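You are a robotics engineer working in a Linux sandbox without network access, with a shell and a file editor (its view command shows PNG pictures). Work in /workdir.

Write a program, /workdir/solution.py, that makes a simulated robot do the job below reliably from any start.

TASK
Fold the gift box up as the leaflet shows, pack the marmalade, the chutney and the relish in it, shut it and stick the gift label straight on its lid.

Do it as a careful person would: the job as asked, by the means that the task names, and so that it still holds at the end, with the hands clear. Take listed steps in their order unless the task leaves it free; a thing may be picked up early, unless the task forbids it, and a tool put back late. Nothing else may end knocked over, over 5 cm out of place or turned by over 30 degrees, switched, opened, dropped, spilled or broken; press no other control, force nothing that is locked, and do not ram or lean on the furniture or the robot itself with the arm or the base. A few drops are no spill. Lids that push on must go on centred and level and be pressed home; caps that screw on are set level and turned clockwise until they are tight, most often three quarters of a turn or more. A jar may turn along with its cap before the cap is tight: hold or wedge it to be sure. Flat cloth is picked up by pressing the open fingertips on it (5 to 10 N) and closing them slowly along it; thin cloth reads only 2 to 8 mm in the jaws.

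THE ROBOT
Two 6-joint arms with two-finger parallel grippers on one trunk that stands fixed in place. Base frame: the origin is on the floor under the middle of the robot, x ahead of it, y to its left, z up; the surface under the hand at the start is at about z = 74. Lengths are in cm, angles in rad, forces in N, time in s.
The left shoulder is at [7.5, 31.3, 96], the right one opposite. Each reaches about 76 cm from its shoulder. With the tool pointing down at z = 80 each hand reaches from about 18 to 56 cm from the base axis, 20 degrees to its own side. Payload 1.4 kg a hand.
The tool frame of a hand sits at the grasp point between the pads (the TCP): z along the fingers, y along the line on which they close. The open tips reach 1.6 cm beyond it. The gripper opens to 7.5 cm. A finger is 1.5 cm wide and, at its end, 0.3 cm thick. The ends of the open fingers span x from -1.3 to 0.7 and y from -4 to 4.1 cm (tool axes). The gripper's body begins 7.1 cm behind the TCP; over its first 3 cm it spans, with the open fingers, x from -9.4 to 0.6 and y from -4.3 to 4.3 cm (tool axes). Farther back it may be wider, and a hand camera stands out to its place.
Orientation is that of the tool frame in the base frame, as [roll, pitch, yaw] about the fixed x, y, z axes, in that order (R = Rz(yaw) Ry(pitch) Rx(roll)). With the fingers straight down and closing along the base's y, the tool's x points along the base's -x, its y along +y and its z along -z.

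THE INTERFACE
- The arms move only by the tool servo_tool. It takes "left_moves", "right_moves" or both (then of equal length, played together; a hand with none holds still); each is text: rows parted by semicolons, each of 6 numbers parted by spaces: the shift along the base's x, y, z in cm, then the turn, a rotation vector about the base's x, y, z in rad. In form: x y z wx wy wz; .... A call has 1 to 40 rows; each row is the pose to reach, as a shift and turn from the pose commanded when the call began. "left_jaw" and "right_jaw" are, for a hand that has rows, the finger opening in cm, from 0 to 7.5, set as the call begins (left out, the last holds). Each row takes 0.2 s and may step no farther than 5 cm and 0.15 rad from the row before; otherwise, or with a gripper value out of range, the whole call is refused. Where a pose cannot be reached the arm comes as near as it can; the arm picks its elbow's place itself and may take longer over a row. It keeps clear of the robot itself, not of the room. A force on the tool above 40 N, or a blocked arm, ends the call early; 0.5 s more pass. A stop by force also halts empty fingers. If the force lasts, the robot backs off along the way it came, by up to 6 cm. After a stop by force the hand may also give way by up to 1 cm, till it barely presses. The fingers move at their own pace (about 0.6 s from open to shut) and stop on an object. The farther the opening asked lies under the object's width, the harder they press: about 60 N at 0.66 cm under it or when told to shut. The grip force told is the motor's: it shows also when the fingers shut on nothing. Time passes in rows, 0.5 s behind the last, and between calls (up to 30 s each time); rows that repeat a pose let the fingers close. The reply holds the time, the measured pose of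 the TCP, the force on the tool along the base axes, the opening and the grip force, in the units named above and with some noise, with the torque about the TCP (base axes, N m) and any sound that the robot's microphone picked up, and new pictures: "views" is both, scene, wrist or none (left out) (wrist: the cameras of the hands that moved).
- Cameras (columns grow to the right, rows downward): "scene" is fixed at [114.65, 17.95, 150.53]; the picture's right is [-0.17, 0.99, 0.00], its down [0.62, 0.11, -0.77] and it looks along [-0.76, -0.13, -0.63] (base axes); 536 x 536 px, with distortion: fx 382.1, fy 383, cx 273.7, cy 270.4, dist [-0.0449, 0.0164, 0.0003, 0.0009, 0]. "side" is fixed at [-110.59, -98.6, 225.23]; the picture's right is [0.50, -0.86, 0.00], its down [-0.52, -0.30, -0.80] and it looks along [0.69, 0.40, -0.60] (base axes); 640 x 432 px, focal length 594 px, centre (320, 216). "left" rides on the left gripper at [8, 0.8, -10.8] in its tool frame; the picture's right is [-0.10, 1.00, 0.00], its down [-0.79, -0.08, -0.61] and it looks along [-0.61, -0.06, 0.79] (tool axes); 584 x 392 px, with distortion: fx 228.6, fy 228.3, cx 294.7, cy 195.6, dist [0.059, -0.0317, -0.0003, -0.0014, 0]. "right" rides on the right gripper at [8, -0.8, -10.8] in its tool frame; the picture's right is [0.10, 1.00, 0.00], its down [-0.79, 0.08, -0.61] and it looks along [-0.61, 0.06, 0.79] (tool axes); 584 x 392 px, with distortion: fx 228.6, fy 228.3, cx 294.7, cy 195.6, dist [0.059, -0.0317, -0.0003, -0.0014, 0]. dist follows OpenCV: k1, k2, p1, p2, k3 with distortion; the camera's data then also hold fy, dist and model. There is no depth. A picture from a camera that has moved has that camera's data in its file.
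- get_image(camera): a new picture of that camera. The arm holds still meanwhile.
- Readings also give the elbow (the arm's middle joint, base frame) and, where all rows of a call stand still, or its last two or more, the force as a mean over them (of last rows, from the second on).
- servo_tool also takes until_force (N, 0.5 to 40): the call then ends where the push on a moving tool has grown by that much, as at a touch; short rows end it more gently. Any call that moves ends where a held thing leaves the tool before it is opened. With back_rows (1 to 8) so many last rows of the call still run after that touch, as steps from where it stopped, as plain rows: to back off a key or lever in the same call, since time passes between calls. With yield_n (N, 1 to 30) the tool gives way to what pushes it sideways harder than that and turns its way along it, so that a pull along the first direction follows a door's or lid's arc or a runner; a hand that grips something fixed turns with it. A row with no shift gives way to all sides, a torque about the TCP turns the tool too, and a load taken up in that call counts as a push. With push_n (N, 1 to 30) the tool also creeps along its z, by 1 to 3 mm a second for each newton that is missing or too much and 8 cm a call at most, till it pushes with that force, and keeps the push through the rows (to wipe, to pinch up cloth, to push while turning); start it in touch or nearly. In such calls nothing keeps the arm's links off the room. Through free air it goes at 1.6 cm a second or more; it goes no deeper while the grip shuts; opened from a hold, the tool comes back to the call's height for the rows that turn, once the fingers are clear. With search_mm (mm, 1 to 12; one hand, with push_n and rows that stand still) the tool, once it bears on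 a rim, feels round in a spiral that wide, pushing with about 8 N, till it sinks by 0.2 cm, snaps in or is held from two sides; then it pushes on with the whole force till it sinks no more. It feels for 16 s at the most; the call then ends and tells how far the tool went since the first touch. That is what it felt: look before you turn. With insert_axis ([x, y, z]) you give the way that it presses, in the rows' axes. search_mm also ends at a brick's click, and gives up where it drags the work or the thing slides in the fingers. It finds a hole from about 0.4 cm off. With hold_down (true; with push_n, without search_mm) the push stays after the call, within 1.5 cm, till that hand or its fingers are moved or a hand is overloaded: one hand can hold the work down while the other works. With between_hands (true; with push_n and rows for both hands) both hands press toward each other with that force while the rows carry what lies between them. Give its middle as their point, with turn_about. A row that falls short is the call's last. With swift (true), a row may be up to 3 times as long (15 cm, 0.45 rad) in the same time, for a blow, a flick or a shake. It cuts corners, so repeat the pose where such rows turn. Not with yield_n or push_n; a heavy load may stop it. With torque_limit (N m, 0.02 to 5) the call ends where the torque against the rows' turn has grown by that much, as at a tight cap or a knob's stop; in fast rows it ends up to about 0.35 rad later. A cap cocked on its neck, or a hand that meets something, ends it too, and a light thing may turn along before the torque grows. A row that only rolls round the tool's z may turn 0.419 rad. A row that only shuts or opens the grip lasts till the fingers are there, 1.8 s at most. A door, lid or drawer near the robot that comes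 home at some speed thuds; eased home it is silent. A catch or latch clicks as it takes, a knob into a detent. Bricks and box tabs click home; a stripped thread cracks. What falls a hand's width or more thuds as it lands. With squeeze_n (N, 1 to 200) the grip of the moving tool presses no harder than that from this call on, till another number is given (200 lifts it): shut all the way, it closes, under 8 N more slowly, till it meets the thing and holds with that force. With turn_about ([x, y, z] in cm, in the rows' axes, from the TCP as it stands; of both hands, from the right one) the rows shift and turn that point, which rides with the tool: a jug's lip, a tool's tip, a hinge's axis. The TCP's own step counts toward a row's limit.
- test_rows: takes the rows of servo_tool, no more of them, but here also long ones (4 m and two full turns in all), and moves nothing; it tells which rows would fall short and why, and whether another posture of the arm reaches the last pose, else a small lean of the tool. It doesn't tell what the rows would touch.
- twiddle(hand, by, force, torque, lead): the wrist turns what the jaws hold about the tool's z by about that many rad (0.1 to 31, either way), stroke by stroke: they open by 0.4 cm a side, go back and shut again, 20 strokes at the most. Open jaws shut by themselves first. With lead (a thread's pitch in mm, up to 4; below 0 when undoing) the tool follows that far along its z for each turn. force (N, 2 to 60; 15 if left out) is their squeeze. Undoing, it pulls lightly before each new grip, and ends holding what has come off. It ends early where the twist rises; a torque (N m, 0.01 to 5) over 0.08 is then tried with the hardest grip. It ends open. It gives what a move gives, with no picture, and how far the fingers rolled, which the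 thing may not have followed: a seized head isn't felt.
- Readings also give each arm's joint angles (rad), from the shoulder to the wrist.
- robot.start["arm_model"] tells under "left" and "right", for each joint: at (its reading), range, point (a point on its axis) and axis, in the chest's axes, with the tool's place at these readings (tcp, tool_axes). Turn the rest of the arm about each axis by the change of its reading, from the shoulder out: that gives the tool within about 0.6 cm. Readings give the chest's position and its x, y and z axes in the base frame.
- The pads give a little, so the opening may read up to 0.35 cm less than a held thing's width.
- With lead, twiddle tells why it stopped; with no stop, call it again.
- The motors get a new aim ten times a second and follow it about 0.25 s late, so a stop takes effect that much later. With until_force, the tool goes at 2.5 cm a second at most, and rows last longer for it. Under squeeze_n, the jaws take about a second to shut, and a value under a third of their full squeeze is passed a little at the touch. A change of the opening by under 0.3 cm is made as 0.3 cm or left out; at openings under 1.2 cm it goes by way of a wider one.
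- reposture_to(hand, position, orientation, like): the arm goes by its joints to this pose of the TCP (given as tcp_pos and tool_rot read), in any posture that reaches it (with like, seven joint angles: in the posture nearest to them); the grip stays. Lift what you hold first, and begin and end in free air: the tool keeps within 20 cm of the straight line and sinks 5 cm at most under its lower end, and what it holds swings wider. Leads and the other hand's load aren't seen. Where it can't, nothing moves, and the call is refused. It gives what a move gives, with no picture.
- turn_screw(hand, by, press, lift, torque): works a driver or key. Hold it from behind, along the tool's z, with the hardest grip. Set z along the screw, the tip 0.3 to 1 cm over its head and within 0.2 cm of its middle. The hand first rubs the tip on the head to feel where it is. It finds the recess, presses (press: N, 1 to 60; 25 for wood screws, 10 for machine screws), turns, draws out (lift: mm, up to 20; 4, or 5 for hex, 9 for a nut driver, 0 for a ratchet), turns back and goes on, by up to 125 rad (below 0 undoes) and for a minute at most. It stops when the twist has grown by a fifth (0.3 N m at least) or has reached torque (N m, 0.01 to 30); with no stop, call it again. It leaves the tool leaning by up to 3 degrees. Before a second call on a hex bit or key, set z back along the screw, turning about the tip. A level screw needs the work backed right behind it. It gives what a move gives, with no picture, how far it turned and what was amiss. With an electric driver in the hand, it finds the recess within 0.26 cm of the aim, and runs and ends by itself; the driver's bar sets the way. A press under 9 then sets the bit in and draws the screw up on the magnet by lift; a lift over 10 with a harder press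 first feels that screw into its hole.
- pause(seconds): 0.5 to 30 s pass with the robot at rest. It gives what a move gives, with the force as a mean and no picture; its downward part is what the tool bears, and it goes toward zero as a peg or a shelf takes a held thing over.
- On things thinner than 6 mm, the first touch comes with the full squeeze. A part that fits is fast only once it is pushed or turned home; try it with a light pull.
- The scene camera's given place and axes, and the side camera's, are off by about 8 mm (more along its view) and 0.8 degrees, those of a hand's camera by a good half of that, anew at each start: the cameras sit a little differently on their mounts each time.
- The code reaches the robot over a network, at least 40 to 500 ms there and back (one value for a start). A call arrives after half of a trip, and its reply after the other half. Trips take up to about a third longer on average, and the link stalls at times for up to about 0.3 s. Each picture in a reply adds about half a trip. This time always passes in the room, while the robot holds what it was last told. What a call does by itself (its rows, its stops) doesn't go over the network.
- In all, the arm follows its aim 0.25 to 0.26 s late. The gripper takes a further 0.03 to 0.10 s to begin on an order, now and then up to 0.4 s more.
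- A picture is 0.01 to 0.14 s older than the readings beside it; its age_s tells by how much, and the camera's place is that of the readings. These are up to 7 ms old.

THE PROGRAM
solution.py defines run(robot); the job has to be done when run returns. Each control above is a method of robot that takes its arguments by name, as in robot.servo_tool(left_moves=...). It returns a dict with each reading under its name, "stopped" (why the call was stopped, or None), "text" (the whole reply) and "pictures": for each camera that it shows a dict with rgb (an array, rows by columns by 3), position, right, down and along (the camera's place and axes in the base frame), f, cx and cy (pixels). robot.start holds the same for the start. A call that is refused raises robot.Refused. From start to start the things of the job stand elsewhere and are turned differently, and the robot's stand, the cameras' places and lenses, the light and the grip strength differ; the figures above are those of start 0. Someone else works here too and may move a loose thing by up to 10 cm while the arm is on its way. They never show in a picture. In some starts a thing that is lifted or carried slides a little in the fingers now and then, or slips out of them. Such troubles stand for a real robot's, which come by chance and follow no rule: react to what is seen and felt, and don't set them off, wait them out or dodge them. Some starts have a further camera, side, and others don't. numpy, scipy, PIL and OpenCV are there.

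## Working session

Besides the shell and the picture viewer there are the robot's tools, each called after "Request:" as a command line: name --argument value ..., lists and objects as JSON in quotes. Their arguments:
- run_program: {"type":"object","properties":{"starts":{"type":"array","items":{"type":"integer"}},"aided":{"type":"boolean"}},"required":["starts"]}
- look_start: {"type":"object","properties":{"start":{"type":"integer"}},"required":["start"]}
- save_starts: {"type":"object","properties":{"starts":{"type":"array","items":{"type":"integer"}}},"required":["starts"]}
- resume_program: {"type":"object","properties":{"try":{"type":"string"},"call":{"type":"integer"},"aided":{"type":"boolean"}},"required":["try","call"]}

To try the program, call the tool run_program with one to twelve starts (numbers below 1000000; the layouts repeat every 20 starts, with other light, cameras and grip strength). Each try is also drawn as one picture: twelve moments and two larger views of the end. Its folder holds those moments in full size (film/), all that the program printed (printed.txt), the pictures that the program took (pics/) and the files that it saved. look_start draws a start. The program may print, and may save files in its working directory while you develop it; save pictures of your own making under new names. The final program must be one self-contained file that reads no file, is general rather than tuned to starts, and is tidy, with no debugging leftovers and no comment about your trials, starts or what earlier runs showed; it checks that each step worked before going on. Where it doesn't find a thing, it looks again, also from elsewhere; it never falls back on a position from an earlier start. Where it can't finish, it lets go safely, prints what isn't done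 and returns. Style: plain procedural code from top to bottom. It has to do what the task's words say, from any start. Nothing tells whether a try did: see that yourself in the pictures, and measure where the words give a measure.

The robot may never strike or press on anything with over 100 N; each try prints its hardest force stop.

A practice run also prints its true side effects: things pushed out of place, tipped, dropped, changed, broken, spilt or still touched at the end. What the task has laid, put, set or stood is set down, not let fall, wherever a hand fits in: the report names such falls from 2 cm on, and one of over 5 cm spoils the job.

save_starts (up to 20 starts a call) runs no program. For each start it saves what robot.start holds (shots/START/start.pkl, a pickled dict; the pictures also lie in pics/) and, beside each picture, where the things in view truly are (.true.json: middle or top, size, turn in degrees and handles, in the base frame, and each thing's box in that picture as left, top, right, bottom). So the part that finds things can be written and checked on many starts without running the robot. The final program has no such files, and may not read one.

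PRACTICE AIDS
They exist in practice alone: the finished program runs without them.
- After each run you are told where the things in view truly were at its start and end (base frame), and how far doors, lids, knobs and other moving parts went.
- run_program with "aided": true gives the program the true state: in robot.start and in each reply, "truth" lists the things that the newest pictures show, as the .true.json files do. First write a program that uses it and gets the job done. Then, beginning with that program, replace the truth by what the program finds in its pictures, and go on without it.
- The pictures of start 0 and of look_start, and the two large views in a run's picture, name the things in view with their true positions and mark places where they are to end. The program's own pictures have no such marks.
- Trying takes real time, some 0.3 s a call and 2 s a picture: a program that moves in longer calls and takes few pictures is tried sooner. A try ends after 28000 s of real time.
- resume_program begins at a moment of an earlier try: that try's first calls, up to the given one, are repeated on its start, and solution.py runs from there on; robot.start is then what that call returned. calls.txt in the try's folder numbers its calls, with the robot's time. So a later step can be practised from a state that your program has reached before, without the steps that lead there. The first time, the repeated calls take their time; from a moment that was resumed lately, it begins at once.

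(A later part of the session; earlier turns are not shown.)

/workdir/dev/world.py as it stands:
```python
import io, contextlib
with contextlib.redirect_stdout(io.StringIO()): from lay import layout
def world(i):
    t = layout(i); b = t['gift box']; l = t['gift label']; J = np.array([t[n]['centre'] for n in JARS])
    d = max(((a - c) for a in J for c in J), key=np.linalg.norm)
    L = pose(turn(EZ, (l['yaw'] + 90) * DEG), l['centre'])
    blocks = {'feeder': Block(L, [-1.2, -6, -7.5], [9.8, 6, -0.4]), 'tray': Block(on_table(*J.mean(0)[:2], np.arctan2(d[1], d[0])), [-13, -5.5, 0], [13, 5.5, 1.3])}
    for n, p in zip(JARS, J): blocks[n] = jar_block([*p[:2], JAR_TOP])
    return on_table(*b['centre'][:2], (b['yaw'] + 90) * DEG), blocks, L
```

```bash
cd /workdir && wc -l src/* && cat mk go && cat dev/f1.py && cat dev/dry.py
```

```text
   150 src/a_kin.py
   249 src/b_box.py
   252 src/c_ctl.py
    59 src/d_cam.py
   186 src/e_see.py
    70 src/f_things.py
   223 src/f_track.py
   414 src/g_fold.py
    87 src/h_pack.py
   128 src/i_shut.py
    99 src/j_label.py
   166 src/k_job.py
   109 src/z_dbg.py
  2192 total
#!/bin/bash
# ./mk dev/fX.py : from-scratch build
cd /workdir; (cat src/[a-y]_*.py src/z_dbg.py dev/h.py $1; echo "def run(robot): scratch(robot, job)") > solution.py; python3 -c "import solution"
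#!/bin/bash
# ./go dev/fX.py 040_start9/c68 [off]
cd /workdir; (cat src/[a-y]_*.py src/z_dbg.py dev/h.py $1; echo "FROM = '$2'"; echo "def run(robot): resume(robot, job)") > solution.py; python3 -c "import solution"
if [ -n "$3" ]; then python3 -c "
import solution as s
s.offline('$2'); s.save_state=lambda n:0
try: s.job()
except s.Trouble as e: print('TROUBLE',e)"; fi
def job():
    find_things(calibrate()); log('box', state_text(S['box'], {}, true_box(), {}) if TRUTH else '')
    main()
# kinematic dry run of the whole job on layouts
import sys; sys.path.insert(0, '/workdir')
exec(open('dev/o.py').read()); exec(open('dev/world.py').read())
import time
def setup(i):
    vs = start_views(i); B, blocks, L = world(i); S['box'] = B
    find_things([v._replace(pose=B @ g[0]) for v in vs for g in [sight_blank(v)] if g]); S['robot'] = None; S.pop('stuck', 0); NOTES.clear(); survey()
_w = s.work
def w(jobs):
    _w(jobs)
    for n in PANELS: S['most'][n] = max(S['most'][n], S['folds'][n])
    if not any(map(locked, SIDE)):
        for n, a in (('front', 63), ('back', 52)):
            if S['folds'][n] > a: S['folds'][n] = (S['folds'][n] + a) / 2
    if len(NOTES) > 45: raise Trouble('loop')
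s.work = w
if __name__ == '__main__':
  for i in map(int, sys.argv[1:]):
    setup(i); t = time.time(); e = 'OK'
    try: main()
    except Trouble as x: e = 'FAIL %s / %s' % (x, S['why']); save_state('runs/dry%d' % i)
    print(i, e, '%.0fs' % (time.time() - t), ';'.join(' '.join(n.split())[4:].replace('c0.8 ', '') if n[:4] == 'move' else n if n[0] == 'T' else n.split()[0][:7].replace('pinch_u', 'p').replace('push_ov', 'e').replace('pack_ja', 'j') + '.' + n.split()[1] for n in NOTES), flush=True)
```

```bash
cd /workdir && cat src/a_kin.py src/b_box.py
```

```text
"""Folds the gift box, packs the three jars, shuts the lid and sticks the label on it."""
import re
from collections import namedtuple
from contextlib import suppress
from copy import deepcopy
from functools import lru_cache, partial
from itertools import combinations, groupby

import cv2
import numpy as np
from scipy.optimize import least_squares
from scipy.spatial.distance import cdist
from scipy.spatial.transform import Rotation

DEG = np.pi / 180
TABLE = 74.0
SIDE = {'left': 1, 'right': -1}
EX, EY, EZ = np.eye(3)
ZERO = np.zeros(3)
S = {}  # what is known of the robot and of the things on the table


class Trouble(Exception):
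    """A step could not be done."""


# ---------------------------------------------------------------- poses

def unit(v):
    return np.asarray(v, float) / np.linalg.norm(v, axis=-1, keepdims=True)


def wrap(angle):
    return (angle + np.pi) % (2 * np.pi) - np.pi


def turn(axis, angle):
    """Rotation matrix, or a stack of them, about a unit axis."""
    angle = np.asarray(angle, float)[..., None, None]
    K = np.array([[0, -axis[2], axis[1]], [axis[2], 0, -axis[0]], [-axis[1], axis[0], 0]])
    return np.eye(3) + np.sin(angle) * K + (1 - np.cos(angle)) * (K @ K)


def rotvec(v):
    return cv2.Rodrigues(np.asarray(v, float))[0]


def logrot(R):
    return Rotation.from_matrix(R).as_rotvec()


def pose(R, p):
    T = np.zeros(np.broadcast_shapes(np.shape(R)[:-2], np.shape(p)[:-1]) + (4, 4))
    T[..., :3, :3], T[..., :3, 3], T[..., 3, 3] = R, p, 1
    return T


def shift(p):
    return pose(np.eye(3), p)


def on_table(x, y, yaw):
    return pose(turn(EZ, yaw), [x, y, TABLE])


def heading(T):
    return np.arctan2(T[1, 0], T[0, 0])


def inv(T):
    return pose(T[:3, :3].T, -T[:3, :3].T @ T[:3, 3])


def apply(T, points):
    points = np.asarray(points, float)
    if T.ndim == 2:
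        return (points.reshape(-1, 3) @ T[:3, :3].T + T[:3, 3]).reshape(points.shape)
    return points @ np.swapaxes(T[..., :3, :3], -1, -2) + (T[..., None, :3, 3] if points.ndim > 1 else T[..., :3, 3])


def nudge(T, x):
    return T @ pose(rotvec(x[3:]), x[:3])


def placed(R, p, point):
    """The pose with axes R that has its own point at p."""
    return pose(R, p - R @ np.asarray(point, float))


# ---------------------------------------------------------------- the arms' kinematics

DOWN = np.diag([-1., 1., -1.])
TIP = np.array([0, 0, 1.6])
Q_LOW = np.array([-2.583, -1.536, 0.035, -1.536, 0.035, -2.059])
Q_HIGH = np.array([3.019, 2.059, 3.054, 1.536, 3.107, 2.059])
AXES = {hand: [-s * EZ, EY, EY, EY, s * EZ, -s * EX] for hand, s in SIDE.items()}
MASSES = [(1, 1.24, [0, 0, 13.2]), (2, 0.85, [12.2, 0, 5.4]), (3, 0.46, [5.8, 0, 3]), (4, 0.35, [3.5, 0, 0]), (5, 0.75, [9, 0, 0])]
STIFFNESS = np.array([8000., 8000, 8000, 1000, 1000, 1000])  # N cm per rad


def links(hand, q):
    """Frames of the six joints and of the tool."""
    places = [[6, 30 * SIDE[hand], 96], [2, 0, 0], [0, 0, 26.4], [24.5, 0, 6], [7.4, 0, 0], [0, 0, 0]]
    frames = [S[hand]['base']]
    for j, zero in enumerate([0, 0, np.pi / 2, 0, np.pi / 2, 0]):
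        frames.append(frames[-1] @ pose(turn(AXES[hand][j], q[..., j] - zero), places[j]))
    return frames[1:] + [frames[-1] @ pose(turn(EY, np.pi / 2), [16.63, 0, -4.4])]


def fk(hand, q):
    return links(hand, q)[-1]


def ik(hand, T):
    """Joint angles for tool poses, and the least margin to a limit (below 0: out of reach)."""
    s, T = SIDE[hand], inv(S[hand]['base']) @ T
    x, y, z = np.moveaxis(apply(T, [-4.4, 0, -16.63]) - [6, 30 * s, 96], -1, 0)
    yaw = np.arctan2(y, x)
    R = turn(EZ, -yaw) @ T[..., :3, :3] @ turn(EY, -np.pi / 2)
    pitch = wrap(np.arctan2(-R[..., 2, 0], R[..., 0, 0]) - np.pi / 2) + np.pi / 2
    aside = np.arcsin(np.clip(R[..., 1, 0], -1, 1))
    R = turn(EZ, -aside) @ turn(EY, -pitch) @ R
    roll = np.arctan2(R[..., 2, 1], R[..., 1, 1])
    out, up = np.hypot(x, y) - 2 - 7.4 * np.cos(pitch), z + 7.4 * np.sin(pitch)
    upper, fore, span = 26.4, np.hypot(24.5, 6), np.hypot(out, up)
    bend = np.arccos(np.clip((span ** 2 - upper ** 2 - fore ** 2) / (2 * upper * fore), -1, 1))
    shoulder = np.arctan2(out, up) - np.arctan2(fore * np.sin(bend), upper + fore * np.cos(bend))
    elbow = bend + np.arctan2(6, 24.5)
    q = np.stack([-s * yaw, shoulder, elbow, pitch - shoulder - elbow + np.pi / 2, np.pi / 2 + s * aside, -s * roll], -1)
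    return q, np.minimum(np.minimum(q - Q_LOW, Q_HIGH - q).min(-1), (upper + fore - span) / 10)


def give(hand, q, force, point):
    """How far the joints give when a point of the tool pushes with a force."""
    frames = links(hand, q)
    at = (frames[6][..., :3, :3] @ np.asarray(point)[..., None])[..., 0] + frames[6][..., :3, 3]
    torques = [(np.cross(at - T[..., :3, 3], force) * (T[..., :3, :3] @ axis)).sum(-1) for T, axis in zip(frames, AXES[hand])]
    return np.stack(torques, -1) / STIFFNESS


def gravity(hand, q):
    """Torques of the arm's own weight, in N m."""
    frames, torques = links(hand, q), np.zeros(6)
    for k, mass, middle in MASSES:
        for j in range(1, k + 1):
            axis, arm = frames[j][:3, :3] @ AXES[hand][j], apply(frames[k], middle) - frames[j][:3, 3]
            torques[j] += 0.0981 * mass * (arm[0] * axis[1] - arm[1] * axis[0])
    return torques


# ---------------------------------------------------------------- the blank
# The box's frame: x from the front wall to the back wall, y to the left, z up from the table.

CARD = 0.28
Panel = namedtuple('Panel', 'parent hinge out corners')  # as it lies flat: a point of its crease, the way from there, its outline


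def whole(half):
    return half + [(x, -y) for x, y in half[::-1] if y]


def cut_blank():
    panels = {'base': (None, (0, 0), EX, whole([(-5.65, 9.82), (5.65, 9.82)])),
              'front': ('base', (-5.65, 0), -EX, whole([(-12.1, 9.49), (-5.65, 9.49)])),
              'back': ('base', (5.65, 0), EX, whole([(5.65, 9.49), (12.13, 9.49)])),
              'lid': ('back', (12.13, 0), EX, whole([(12.13, 8.72), (23.13, 8.72)])),
              'tuck': ('lid', (23.13, 0), EX, whole([(23.13, 8.25), (26.9, 8.25), (27.9, 7.98), (28.63, 7.25), (28.9, 6.25)]))}
    ear = [(6.1, 9.49), (6.1, 14.25), (6.5, 14.67), (10.27, 14.67), (11.78, 12.1), (11.9, 9.49)]
    wing = [(12.4, 8.72), (12.85, 10.45), (13.9, 11.93), (15.4, 13.15), (17.1, 14.25), (20.42, 14.25), (22.4, 8.72)]
    for side, s in SIDE.items():
        for name, parent, x, corners in [('front ear', 'front', -5.65, [(-x, y) for x, y in ear[::-1]]), ('back ear', 'back', 5.65, ear), ('wing', 'lid', 12.13, wing),
                                         ('outer', 'base', 0, [(-5.77, 9.82), (-5.77, 16.33), (5.77, 16.33), (5.77, 9.82)]),
                                         ('top', side + ' outer', 0, [(-5.39, 16.33), (-5.39, 17), (5.39, 17), (5.39, 16.33)]),
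                                         ('inner', side + ' top', 0, [(-5.39, 17), (-5.09, 23.2), (5.09, 23.2), (5.39, 17)])]:
            panels[side + ' ' + name] = (parent, (x, s * corners[0][1]), s * EY, [(x, s * y) for x, y in corners[::s]])
    return {name: Panel(parent, np.r_[hinge, CARD / 2], out, np.array(corners)) for name, (parent, hinge, out, corners) in panels.items()}


PANELS = cut_blank()


@lru_cache(4096)
def hinged(name, degrees):
    panel = PANELS[name]
    return placed(turn([panel.out[1], -panel.out[0], 0], degrees * DEG), panel.hinge, panel.hinge)


def panel_frames(changes=None):
    """For each panel, the pose that takes it from the flat blank to where it is; changes may give other folds (degrees) and another 'box' pose."""
    folds = {**S['folds'], 'box': S['box'], **(changes or {})}
    frames = {None: folds['box']}
    for name, panel in PANELS.items():
        frames[name] = frames[panel.parent] @ hinged(name, folds[name])
    del frames[None]
    return frames


def crease(name, changes=None):
    """Frame on a panel's crease: x along the unfolded panel, y along the crease, z to the side that it folds to."""
    panel = PANELS[name]
    return panel_frames(changes)[panel.parent] @ pose(np.array([panel.out, np.cross(EZ, panel.out), EZ]).T, panel.hinge)


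def lying(least=0.97):
    """The panels that are about level."""
    return tuple(name for name, frame in panel_frames().items() if abs(frame[2, 2]) > least)


def folded(degrees):
    return turn(-EY, np.asarray(degrees) * DEG)


def edge_normals(corners):
    along = unit(np.roll(corners, -1, 0) - corners)
    return np.c_[-along[:, 1], along[:, 0]]


def outside(corners, points):
    """About how far points lie outside a convex, clockwise outline."""
    normals = edge_normals(corners)
    beyond = normals @ np.reshape(points[..., :2], (-1, 2)).T - (corners * normals).sum(1)[:, None]
    return beyond.max(0).reshape(points.shape[:-1])


def panel_length(name):
    return ((PANELS[name].corners - PANELS[name].hinge[:2]) @ PANELS[name].out[:2]).max()


def roll(side):
    """How far a side's inner wall is turned against its outer wall."""
    return S['folds'][side + ' top'] + S['folds'][side + ' inner']


def locked(side):
    return roll(side) > 165 and S['folds'][side + ' outer'] > 80


def rest_after(name, degrees):
    """Where a panel springs back to from an angle."""
    return max(S['folds'][name], 0.58 * (degrees - 14)) if degrees >= 0 else min(S['folds'][name], 0.58 * (degrees + 14))


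def resistance(name, degrees, farthest=None):
    """The torque, in N cm, with which a crease resists being held at an angle, also on the way back from a farther one; it softens as it takes a set."""
    panel, rest = PANELS[name], rest_after(name, farthest or degrees)
    return np.ptp(panel.corners @ panel.out[1::-1]) * (np.interp(max(abs(rest), S['worn'][name]), [0, 27], [0.073, 0.0125]) * (degrees - rest) + 0.08 * np.sign(degrees - (farthest or rest)))


def note_fold(name, degrees):
    S['folds'][name] = rest_after(name, degrees)
    S['worn'][name] = max(S['worn'][name], abs(S['folds'][name]))


# ---------------------------------------------------------------- room to move

def balls(xs, ys, zs, radius, margin):
    return [(x, y, z, radius, margin) for x in xs for y in ys for z in zs]


FINGER = np.array(balls([-.3, .3], [.15], [1.35], .3, .2) + balls([-1.1, -.4, .2], [.2], [.5], .4, .25) + balls([-2, -1, .1], [.35], [-.6], .5, .3)
                  + balls([-3.1, -1.6, -.1], [.5], [-1.9], .7, .4) + balls([-4.4, -2.4, -.4], [.85], [-3.3], 1, .5)
                  + balls([-6.6, -4.6, -2.6, -.7], [1.25], [-4.9], 1.3, .6) + balls([-8.2, -5.7, -3.2, -.9], [1.4], [-6.4], 1.6, .7))
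PALM = np.array(balls([-8, -5.6, -3.2, -.9], [-2.9, 0, 2.9], [-7.4], 1.7, .7) + balls([-4.4], [0], [-10.5, -13.5, -16.6], 3.3, .9)
                + balls([0, 2, 4, 6], [0], [-12.4], 1.2, .9) + balls([8.6], [0], [-11.8], 2.1, .9))
WRIST = np.array([(3.7, 0, 1, 3.6, 1.2), (3.2, 0, 6.5, 3.8, 1.2), (7.4, 0, 6.5, 4.1, 1.2)])
FOREARM = np.array([(0, 0, 0, 6.5, 1.2), (4.5, 0, 5, 5.2, 1.2), (24.5, 0, 6, 4.5, 1.2)] + balls([8, 12, 16, 20], [0], [6], 3.8, 1.2))
LOAD = np.array([(-4.4, 0, -12, 3.1, 1)])  # while the hand is empty, this ball lies within it
RADII, MARGINS = np.concatenate([FINGER, FINGER, PALM, LOAD, WRIST, FOREARM])[:, 3:].T
ON_FINGER = np.arange(len(RADII)) < 2 * len(FINGER)
ON_CAMERA = 2 * len(FINGER) + len(PALM) - 1
BULKY = (RADII > 0.9) | (RADII < 0.35)
Block = namedtuple('Block', 'pose low high')
TRUNK = [Block(np.eye(4), [-8, -43, 80], [17, 43, 86]), Block(np.eye(4), [-5, -5, 80], [5, 5, 200])]

# A tool pose, the jaws' opening, the push and the tool's point that gives it, the folds that differ there and the panels that the fingers may touch.
Step = namedtuple('Step', 'pose jaw force point folds touch', defaults=(0, ZERO, TIP, None, ()))


def other(hand):
    return 'left' if hand == 'right' else 'right'


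def body(hand, q, jaw):
    """Middles of the balls that cover the arm from its elbow on."""
    frames = links(hand, q)
    finger = FINGER[:, :3] + np.multiply.outer(jaw, EY / 2)[..., None, :]
    parts = [(6, finger), (6, finger * [1, -1, 1]), (6, PALM[:, :3]), (6, [S[hand]['load']]), (3, WRIST[:, :3]), (2, FOREARM[:, :3])]
    return np.concatenate([apply(frames[k], points) for k, points in parts], -2)


def block_distance(block, points):
    points = np.moveaxis(apply(inv(block.pose), points), -1, 0)
    beyond = np.array([np.maximum(low - part, part - high) for part, low, high in zip(points, block.low, block.high)])
    return np.sqrt((np.maximum(beyond, 0) ** 2).sum(0)) + np.minimum(beyond.max(0), 0)


def panel_distance(name, frame, points):
    points = apply(inv(frame), points)
    return np.hypot(np.maximum(outside(PANELS[name].corners, points), 0), points[..., 2] - CARD / 2) - CARD / 2


def arms_gap(middles, others):
    these = middles[..., BULKY, :]
    gaps = (cdist(others[BULKY], these.reshape(-1, 3)) - RADII[BULKY, None]).min(0)
    return (gaps.reshape(these.shape[:-1]) - RADII[BULKY]).min(-1)


def bodies(hand, step):
    """The arm's balls as they truly are and as they are commanded, and the least margin to a joint's limit."""
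    q, margin = ik(hand, step.pose)
    middles = body(hand, q, step.jaw)
    q = q - S[hand]['offset'] + (give(hand, q, step.force, step.point) if np.any(step.force) else 0)
    aimed = apply(inv(S[hand]['base']), body(hand, q, step.jaw))
    return middles, aimed, np.minimum(margin, np.minimum(q - Q_LOW, Q_HIGH - q).min(-1))


def arms_slack(these, those):
    return np.minimum(arms_gap(these[0], those[0]) - 1.5, arms_gap(these[1], those[1]) - 2.5)


def card_slack(middles, frames, touch):
    gaps = [panel_distance(name, frame, middles) + (name in touch) * ON_FINGER * 9 for name, frame in frames.items()]
    return (np.min(gaps, 0) - RADII - MARGINS).min(-1)


def slack(hand, step, alone=False):
    """Room to spare, in cm, for a step or a stack of like steps; below 0 the arm is too near to something or to a limit."""
    middles, aimed, margin = bodies(hand, step)
    gaps = np.min([middles[..., 2] - TABLE + 0.6 * ON_FINGER] + [block_distance(block, middles) - S['caution'] for block in S['blocks'].values()], 0)
    own = np.linalg.norm(aimed[..., ON_CAMERA, None, :] - aimed[..., -len(FOREARM):, :], axis=-1) - RADII[ON_CAMERA] - FOREARM[:, 3]
    borne = 1 - outside(S['table'], step.pose[..., :3, 3]) + 999 * (np.asarray(step.force)[..., 2] > -5)
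    return np.min([(gaps - RADII - MARGINS).min(-1), borne, card_slack(middles, panel_frames(step.folds), step.touch), 20 * margin - 1 - S['caution'], own.min(-1) - 0.5]
                  + [(block_distance(block, points) - RADII).min(-1) - 0.8 - S['caution'] for block in TRUNK for points in (middles, aimed)]
                  + ([] if alone else [arms_slack((middles, aimed), S[other(hand)]['body'])]), 0)


def slack_of_reachable(hand, step, wanted=True, alone=False):
    spare = np.full(len(step.pose), -9.0)
    able = wanted & (ik(hand, step.pose)[1] > 0.04)
    if able.any():
        parts = [np.asarray(part)[able] if np.ndim(part) > plain else part for part, plain in zip(step, (2, 0, 1, 1))]
        spare[able] = slack(hand, Step(*parts, *step[4:]), alone)
    return spare


def tightness(spare):
    return np.exp(-2 * np.maximum(spare, -8))


def rate(hand, plans):
    """The room that each of several plans with like steps has at each step, the other arm left aside."""
    spare = [np.zeros(len(plans))]
    for steps in zip(*plans):
        stack = Step(*(np.array(part) for part in list(zip(*steps))[:4]), *steps[0][4:])
        spare.append(slack_of_reachable(hand, stack, spare[-1] > -2, True))
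    return np.array(spare[1:])


def joint_distance(a, b):
    return np.linalg.norm((a - b) * [40, 40, 35, 25, 20, 10], axis=-1)


def joint_line(a, b, spacing):
    return np.linspace(a, b, int(joint_distance(a, b) / spacing) + 2)[1:]


def find_way(hand, start, goal, jaw):
    """Joint angles to pass through on a free way: two random trees are grown till they meet, and the corners are cut."""
    def spare(q):
        return slack(hand, Step(fk(hand, q), jaw))
    ends = [(q, spare(q) - 0.15) for q in (start, goal)]

    def free(a, b):
        q = joint_line(a, b, 1.0)
        return (spare(q) >= np.min([np.minimum(room + 0.06 * joint_distance(q, end), 1.0) for end, room in ends], 0)).all()
    if free(start, goal):
        return [goal]
    chance = np.random.default_rng(0)
    trees = [[[start]], [[goal]]]
    for count in range(3000):
        tree, far_tree = trees[count % 2], trees[1 - count % 2]
        branch = tree[chance.integers(len(tree))]
        size = chance.choice([2, 5, 10])
        T = fk(hand, branch[-1])
        q, margin = ik(hand, pose(rotvec(chance.normal(0, 0.03 * size, 3)) @ T[:3, :3], T[:3, 3] + size * (chance.normal(0, 0.7, 3) + 0.6 * EZ)))
        if margin < 0.1 or not free(branch[-1], q):
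            continue
        tree.append(branch + [q])
        for far in sorted(far_tree, key=lambda far: joint_distance(far[-1], q))[:3]:
            if free(q, far[-1]):
                way = (tree[-1] + far[::-1])[::-1 if count % 2 else 1]
                short, at = [], 0
                while at < len(way) - 1:
                    at = next(k for k in range(len(way) - 1, at, -1) if k == at + 1 or free(way[at], way[k]))
                    short.append(way[at])
                return short
    raise Trouble('the %s hand finds no free way' % hand)
```

```bash
cd /workdir && cat src/c_ctl.py
```

```text
# ---------------------------------------------------------------- moving the soft arms

FLEX = np.array([0, 0.03, 0.01, 0.19, 0.26, 0]) * DEG  # bend that the motors don't read, per N m
PLAY = np.array([0.17, 0.03, 0.03, 0.11, 0.15, 0]) * DEG  # and play that they don't read
DRAG = np.array([0.35, 1.15, 1.05, 0.85, 0.95, 0.87]) * DEG  # how far friction keeps each joint behind its aim


def motor_angles(hand):
    return np.delete(np.array(S['reply'][hand + '_joint angles']), 2)


def unread(hand, q):
    torques = gravity(hand, q)
    return S[hand]['offset'] + FLEX * torques + PLAY * np.r_[-S[hand]['swung'], np.tanh(20 * torques[1:])]


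def true_angles(hand):
    q = motor_angles(hand)
    return q + unread(hand, q)


def where(hand):
    return fk(hand, true_angles(hand)) if S['robot'] else S[hand]['goal'].pose


def as_read(hand, q):
    return inv(S[hand]['base']) @ fk(hand, q)


def opening(hand):
    return S['reply'][hand + '_finger_gap'] if S['robot'] else S[hand]['goal'].jaw


def check(condition, complaint):
    """In a rehearsal, all goes as planned."""
    if S['robot'] and not condition:
        raise Trouble(complaint)


def set_goal(hand, step):
    S[hand].update(goal=step, body=bodies(hand, step))


def anchor(hand):
    """Gives the arm its present pose as an absolute aim, so that later rows start from a known pose."""
    q = np.clip(motor_angles(hand), Q_LOW + 0.02, Q_HIGH - 0.02)
    T = as_read(hand, q)
    with suppress(S['robot'].Refused):
        S['reply'] = S['robot'].reposture_to(hand=hand, position=T[:3, 3].tolist(), like=np.insert(q, 2, 0).tolist(),
                                             orientation=Rotation.from_matrix(T[:3, :3]).as_euler('xyz').tolist())
    S[hand].update(aim=T, want=q, way=np.zeros(6))
    set_goal(hand, S[hand]['goal']._replace(pose=where(hand), force=ZERO))


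def begin(robot):
    start = robot.start
    cameras = {name: camera_pose(picture) for name, picture in start['pictures'].items()}
    S.update(robot=robot, reply=start, cameras=cameras, caution=0, clicks=0, retry=0, tries={}, views=[], blocks={}, table=rectangle(0, 99, 99), folds=dict.fromkeys(PANELS, 0), worn=dict.fromkeys(PANELS, 0), most=dict.fromkeys(PANELS, 0))
    for hand in SIDE:
        T = pose(Rotation.from_euler('xyz', start[hand + '_tool_rot']).as_matrix(), start[hand + '_tcp_pos'])
        S[hand] = dict(offset=np.zeros(6), base=np.eye(4), swung=0, mount=inv(T) @ cameras.pop(hand), drag=DRAG, bias=np.zeros(6),
                       goal=Step(T, opening(hand)), holding=False, laden=False, load=LOAD[0, :3])
        anchor(hand)


def between(A, B, t):
    return placed(rotvec(t * logrot(B[:3, :3] @ A[:3, :3].T)) @ A[:3, :3], (1 - t) * apply(A, TIP) + t * apply(B, TIP), TIP)


def apart(A, B):
    return max(np.linalg.norm(apply(A, p) - apply(B, p)) for p in (TIP, ZERO)), np.linalg.norm(logrot(B[:3, :3] @ A[:3, :3].T))


def aim_for(hand, T, force, point):
    """The pose to command so that the tool truly comes to T against the joints' friction and pushes with force."""
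    arm = S[hand]
    q = ik(hand, T)[0]
    q = q - unread(hand, q) + give(hand, q, force, point)
    change = (q - arm['want']) / (0.15 * DEG)
    arm.update(way=np.clip(arm['way'] + change, -1, 1), swung=np.clip(arm['swung'] + 0.3 * change[0], -1, 1), want=q)
    drag = arm['drag'] * [1, 0.28 + 0.1 * abs(gravity(hand, q)[1]), 1, 1, 1, 1]
    return as_read(hand, np.clip(q + arm['way'] * drag + arm['bias'], Q_LOW + 0.005, Q_HIGH - 0.005))


def rows_to(aims):
    """The aims of each hand, with as many aims between them as the limits on a row ask for."""
    rows = {hand: [S[hand]['aim']] for hand in aims}
    for together in zip(*aims.values()):
        count = max(int(max(length / 4.6, angle / 0.145)) + 1 for length, angle in (apart(rows[hand][-1], T) for hand, T in zip(aims, together)))
        for hand, T in zip(aims, together):
            rows[hand] += [between(rows[hand][-1], T, (k + 1) / count) for k in range(count)]
    return {hand: poses[1:] for hand, poses in rows.items()}


def send(aims, **options):
    """Plays lists of aims, one list for each hand. Card that only brushes past both fingers can stop a call, which is then taken up again."""
    while S['robot'] and all(aims.values()):
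        rows = rows_to(aims)
        for hand in rows:
            start, part = S[hand]['aim'], rows[hand][:40]
            options[hand + '_moves'] = '; '.join(' '.join('%.5f' % v for v in np.r_[T[:3, 3] - start[:3, 3], logrot(T[:3, :3] @ start[:3, :3].T)]) for T in part)
            S[hand]['aim'] = part[-1]
        reply = S['reply'] = S['robot'].servo_tool(**options)
        stop, done = reply['stopped'], 40
        S['clicks'] += reply['text'].count('click')
        if any(float(cm) + 8 * float(rad) > 1.5 for cm, rad in re.findall(r'short by ([\d.]+) cm and ([\d.]+) rad', reply['text'])):
            stop = 'out of reach'
        if stop:
            rows = {hand: rows.get(hand, [S[hand]['aim']] * max(map(len, rows.values()))) for hand in SIDE}
            goals = {hand: S[hand]['goal'] for hand in SIDE}
            for hand in SIDE:
                anchor(hand)
            lost = re.search(r'(\d*) \((\w+) hand\): the held thing left', stop)
            if not lost or S[lost[2]]['laden']:
                raise Trouble('a move ended early: ' + stop)
            done = int(lost[1] or len(part)) - 1
            for hand in SIDE:
                set_goal(hand, goals[hand])
        aims = {hand: poses[done:] for hand, poses in rows.items()}


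def move(ways, pace=1.0, spin=0.035, rest=1, **options):
    """Takes hands through lists of steps, at pace cm and spin rad a row; the jaws go to the last step's opening at once. A hand that holds the box pushes back."""
    if not S['robot']:
        for hand, steps in ways.items():
            set_goal(hand, steps[-1])
        return
    for hand, steps in list(ways.items()):
        holder = S[other(hand)]
        if holder['holding'] and not holder['goal'].jaw and any(np.any(step.force) for step in steps + [S[hand]['goal']]):
            ways.setdefault(other(hand), [holder['goal']._replace(force=np.r_[-step.force[:2], holder['goal'].force[2]]) for step in steps])
    aims = {hand: [] for hand in ways}
    for hand in ways:
        S[hand]['want'] = motor_angles(hand)
        if ways[hand][-1].jaw != S[hand]['goal'].jaw:
            options[hand + '_jaw'] = float(np.clip(ways[hand][-1].jaw, 0, 7.5))
    for together in zip(*ways.values()):
        legs = [(hand, S[hand]['goal'], step) for hand, step in zip(ways, together)]
        count = max(int(max(*np.divide(apart(a.pose, b.pose), [pace, spin]), np.linalg.norm(b.force - a.force) / 3) - 1e-6) + 1 for _, a, b in legs)
        for hand, a, b in legs:
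            aims[hand] += [aim_for(hand, between(a.pose, b.pose, t), a.force + t * (b.force - a.force), b.point) for t in np.arange(1, count + 1) / count]
            set_goal(hand, b)
    send({hand: rows + rows[-1:] * rest for hand, rows in aims.items()}, **options)


def play(hand, steps, **options):
    """Takes a hand through steps, with a call for each opening of the jaws."""
    for _, part in groupby(steps, lambda step: step.jaw):
        move({hand: list(part)}, **options)


def set_jaw(hand, jaw, rows=3, **options):
    """Moves the fingers alone."""
    set_goal(hand, S[hand]['goal']._replace(jaw=jaw))
    send({hand: [S[hand]['aim']] * rows}, **{hand + '_jaw': float(np.clip(jaw, 0, 7.5))}, **options)


def let_go(hand):
    """Takes a hand off the card that it presses or grips."""
    arm, goal = S[hand], S[hand]['goal']
    arm['holding'] = False
    if (goal.touch or np.any(goal.force)) and not arm['laden']:
        jaw = max(goal.jaw, 3.5 * bool(goal.touch))
        if jaw > goal.jaw or np.any(goal.force):
            move({hand: [Step(goal.pose, jaw)]}, rest=0, squeeze_n=200)
        ends = np.array([shift(far * unit(up * EZ - goal.pose[:3, 2])) @ goal.pose for far in (4, 8) for up in (0, 0.5, 3)])
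        room = slack(hand, Step(np.r_[ends, [goal.pose]], jaw))
        if room[-1] < 0.2:
            move({hand: [Step(ends[np.argmax(np.minimum(room[:-1], 0.2))], jaw)]}, rest=0)
        set_goal(hand, Step(*arm['goal'][:2]))


def route(hand, step):
    """Joint angles, one set for each row, that take a hand through free air to a step."""
    way = [true_angles(hand)]
    way += find_way(hand, way[0], ik(hand, step.pose)[0], step.jaw)
    rows = [way[:1]]
    for a, b in zip(way, way[1:]):
        poses = fk(hand, np.linspace(a, b, 13))
        spent = np.cumsum([0] + [max(np.divide(apart(*pair), [4, 0.135])) + 1e-6 for pair in zip(poses, poses[1:])])
        rows += [a + np.outer(np.interp(np.linspace(0, spent[-1], int(spent[-1]) + 2)[1:], spent, np.linspace(0, 1, 13)), b - a), [b]]
    return np.concatenate(rows)


def stagger(routes, jaws):
    """Routes of one length, in which the second hand sets out as early as it safely may."""
    (first, these), (second, those) = routes.items()
    gaps = np.array([arms_gap(body(second, those, jaws[second]), middles) for middles in body(first, these, jaws[first])])
    for wait in range(len(these)):
        times = np.arange(max(len(these), wait + len(those)))
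        i, j = np.minimum(times, len(these) - 1), np.clip(times - wait, 0, len(those) - 1)
        if (gaps[i, j] > 6)[(i < len(these) - 1) & (j > 0)].all():
            return {first: these[i], second: those[j]}


def hindered(hand, steps):
    return min(arms_slack(bodies(hand, step), S[other(hand)]['body']) for step in steps) < 1.5


def busy(hand):
    return S[hand]['laden'] or bool(S[hand]['goal'].touch) or np.any(S[hand]['goal'].force)


def travel(plans):
    """Takes hands through free air to the first of their steps, and an idle hand out of the way of those steps."""
    hands = sorted(plans, key=lambda hand: hindered(hand, plans[hand][:1]))
    for hand in hands:
        let_go(hand)
    if not busy(other(hands[0])) and hindered(hands[0], plans[hands[0]][:1 if hands[1:] else None]):
        park(other(hands[0]))
    starts, jaws, routes = {hand: Step(where(hand), S[hand]['goal'].jaw) for hand in hands}, {hand: plans[hand][0].jaw for hand in hands}, {}
    for hand in hands:
        routes[hand] = S['robot'] and route(hand, plans[hand][0])
        set_goal(hand, Step(*plans[hand][0][:2]))
    if S['robot']:
        for hand in hands:
            set_goal(hand, starts[hand])
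        rows = stagger(routes, jaws) if hands[1:] else routes
        move({hand: [Step(T, jaws[hand]) for T in fk(hand, rows[hand][1:])] for hand in hands}, pace=4.5, spin=0.145, rest=0, squeeze_n=200)
        for hand in hands:
            learn_friction(hand, routes[hand][-1] - routes[hand][-5:][0])


def learn_friction(hand, moved):
    """Adapts the model of the joints' friction to where a free move has ended."""
    arm = S[hand]
    miss = np.clip(arm['want'] - motor_angles(hand), -0.8 * DEG, 0.8 * DEG) * (arm['way'] * moved > 2 * DEG)
    arm['drag'] = np.clip(arm['drag'] + 0.15 * miss * arm['way'], 0.5 * DRAG, 1.7 * DRAG)
    arm['bias'] = np.clip(arm['bias'] + 0.15 * miss, -0.5 * DEG, 0.5 * DEG)


def parked(hand):
    return Step(pose(DOWN, [30, 38 * SIDE[hand], 98]), S[hand]['goal'].jaw)


def park(hand):
    travel({hand: [parked(hand)]})


def lag(hand):
    goal = S[hand]['goal']
    return apply(goal.pose, goal.point) - apply(where(hand), goal.point)


def follow(hand, steps, **options):
    """Takes a hand through steps one by one, pushing the harder the more it has fallen behind."""
    extra = ZERO
    for step in steps:
        move({hand: [step._replace(force=step.force + extra)]}, rest=0, **options)
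        extra = 0.9 * extra + 1.6 * lag(hand)
        extra = extra / max(1, np.linalg.norm(extra) / 6)
```

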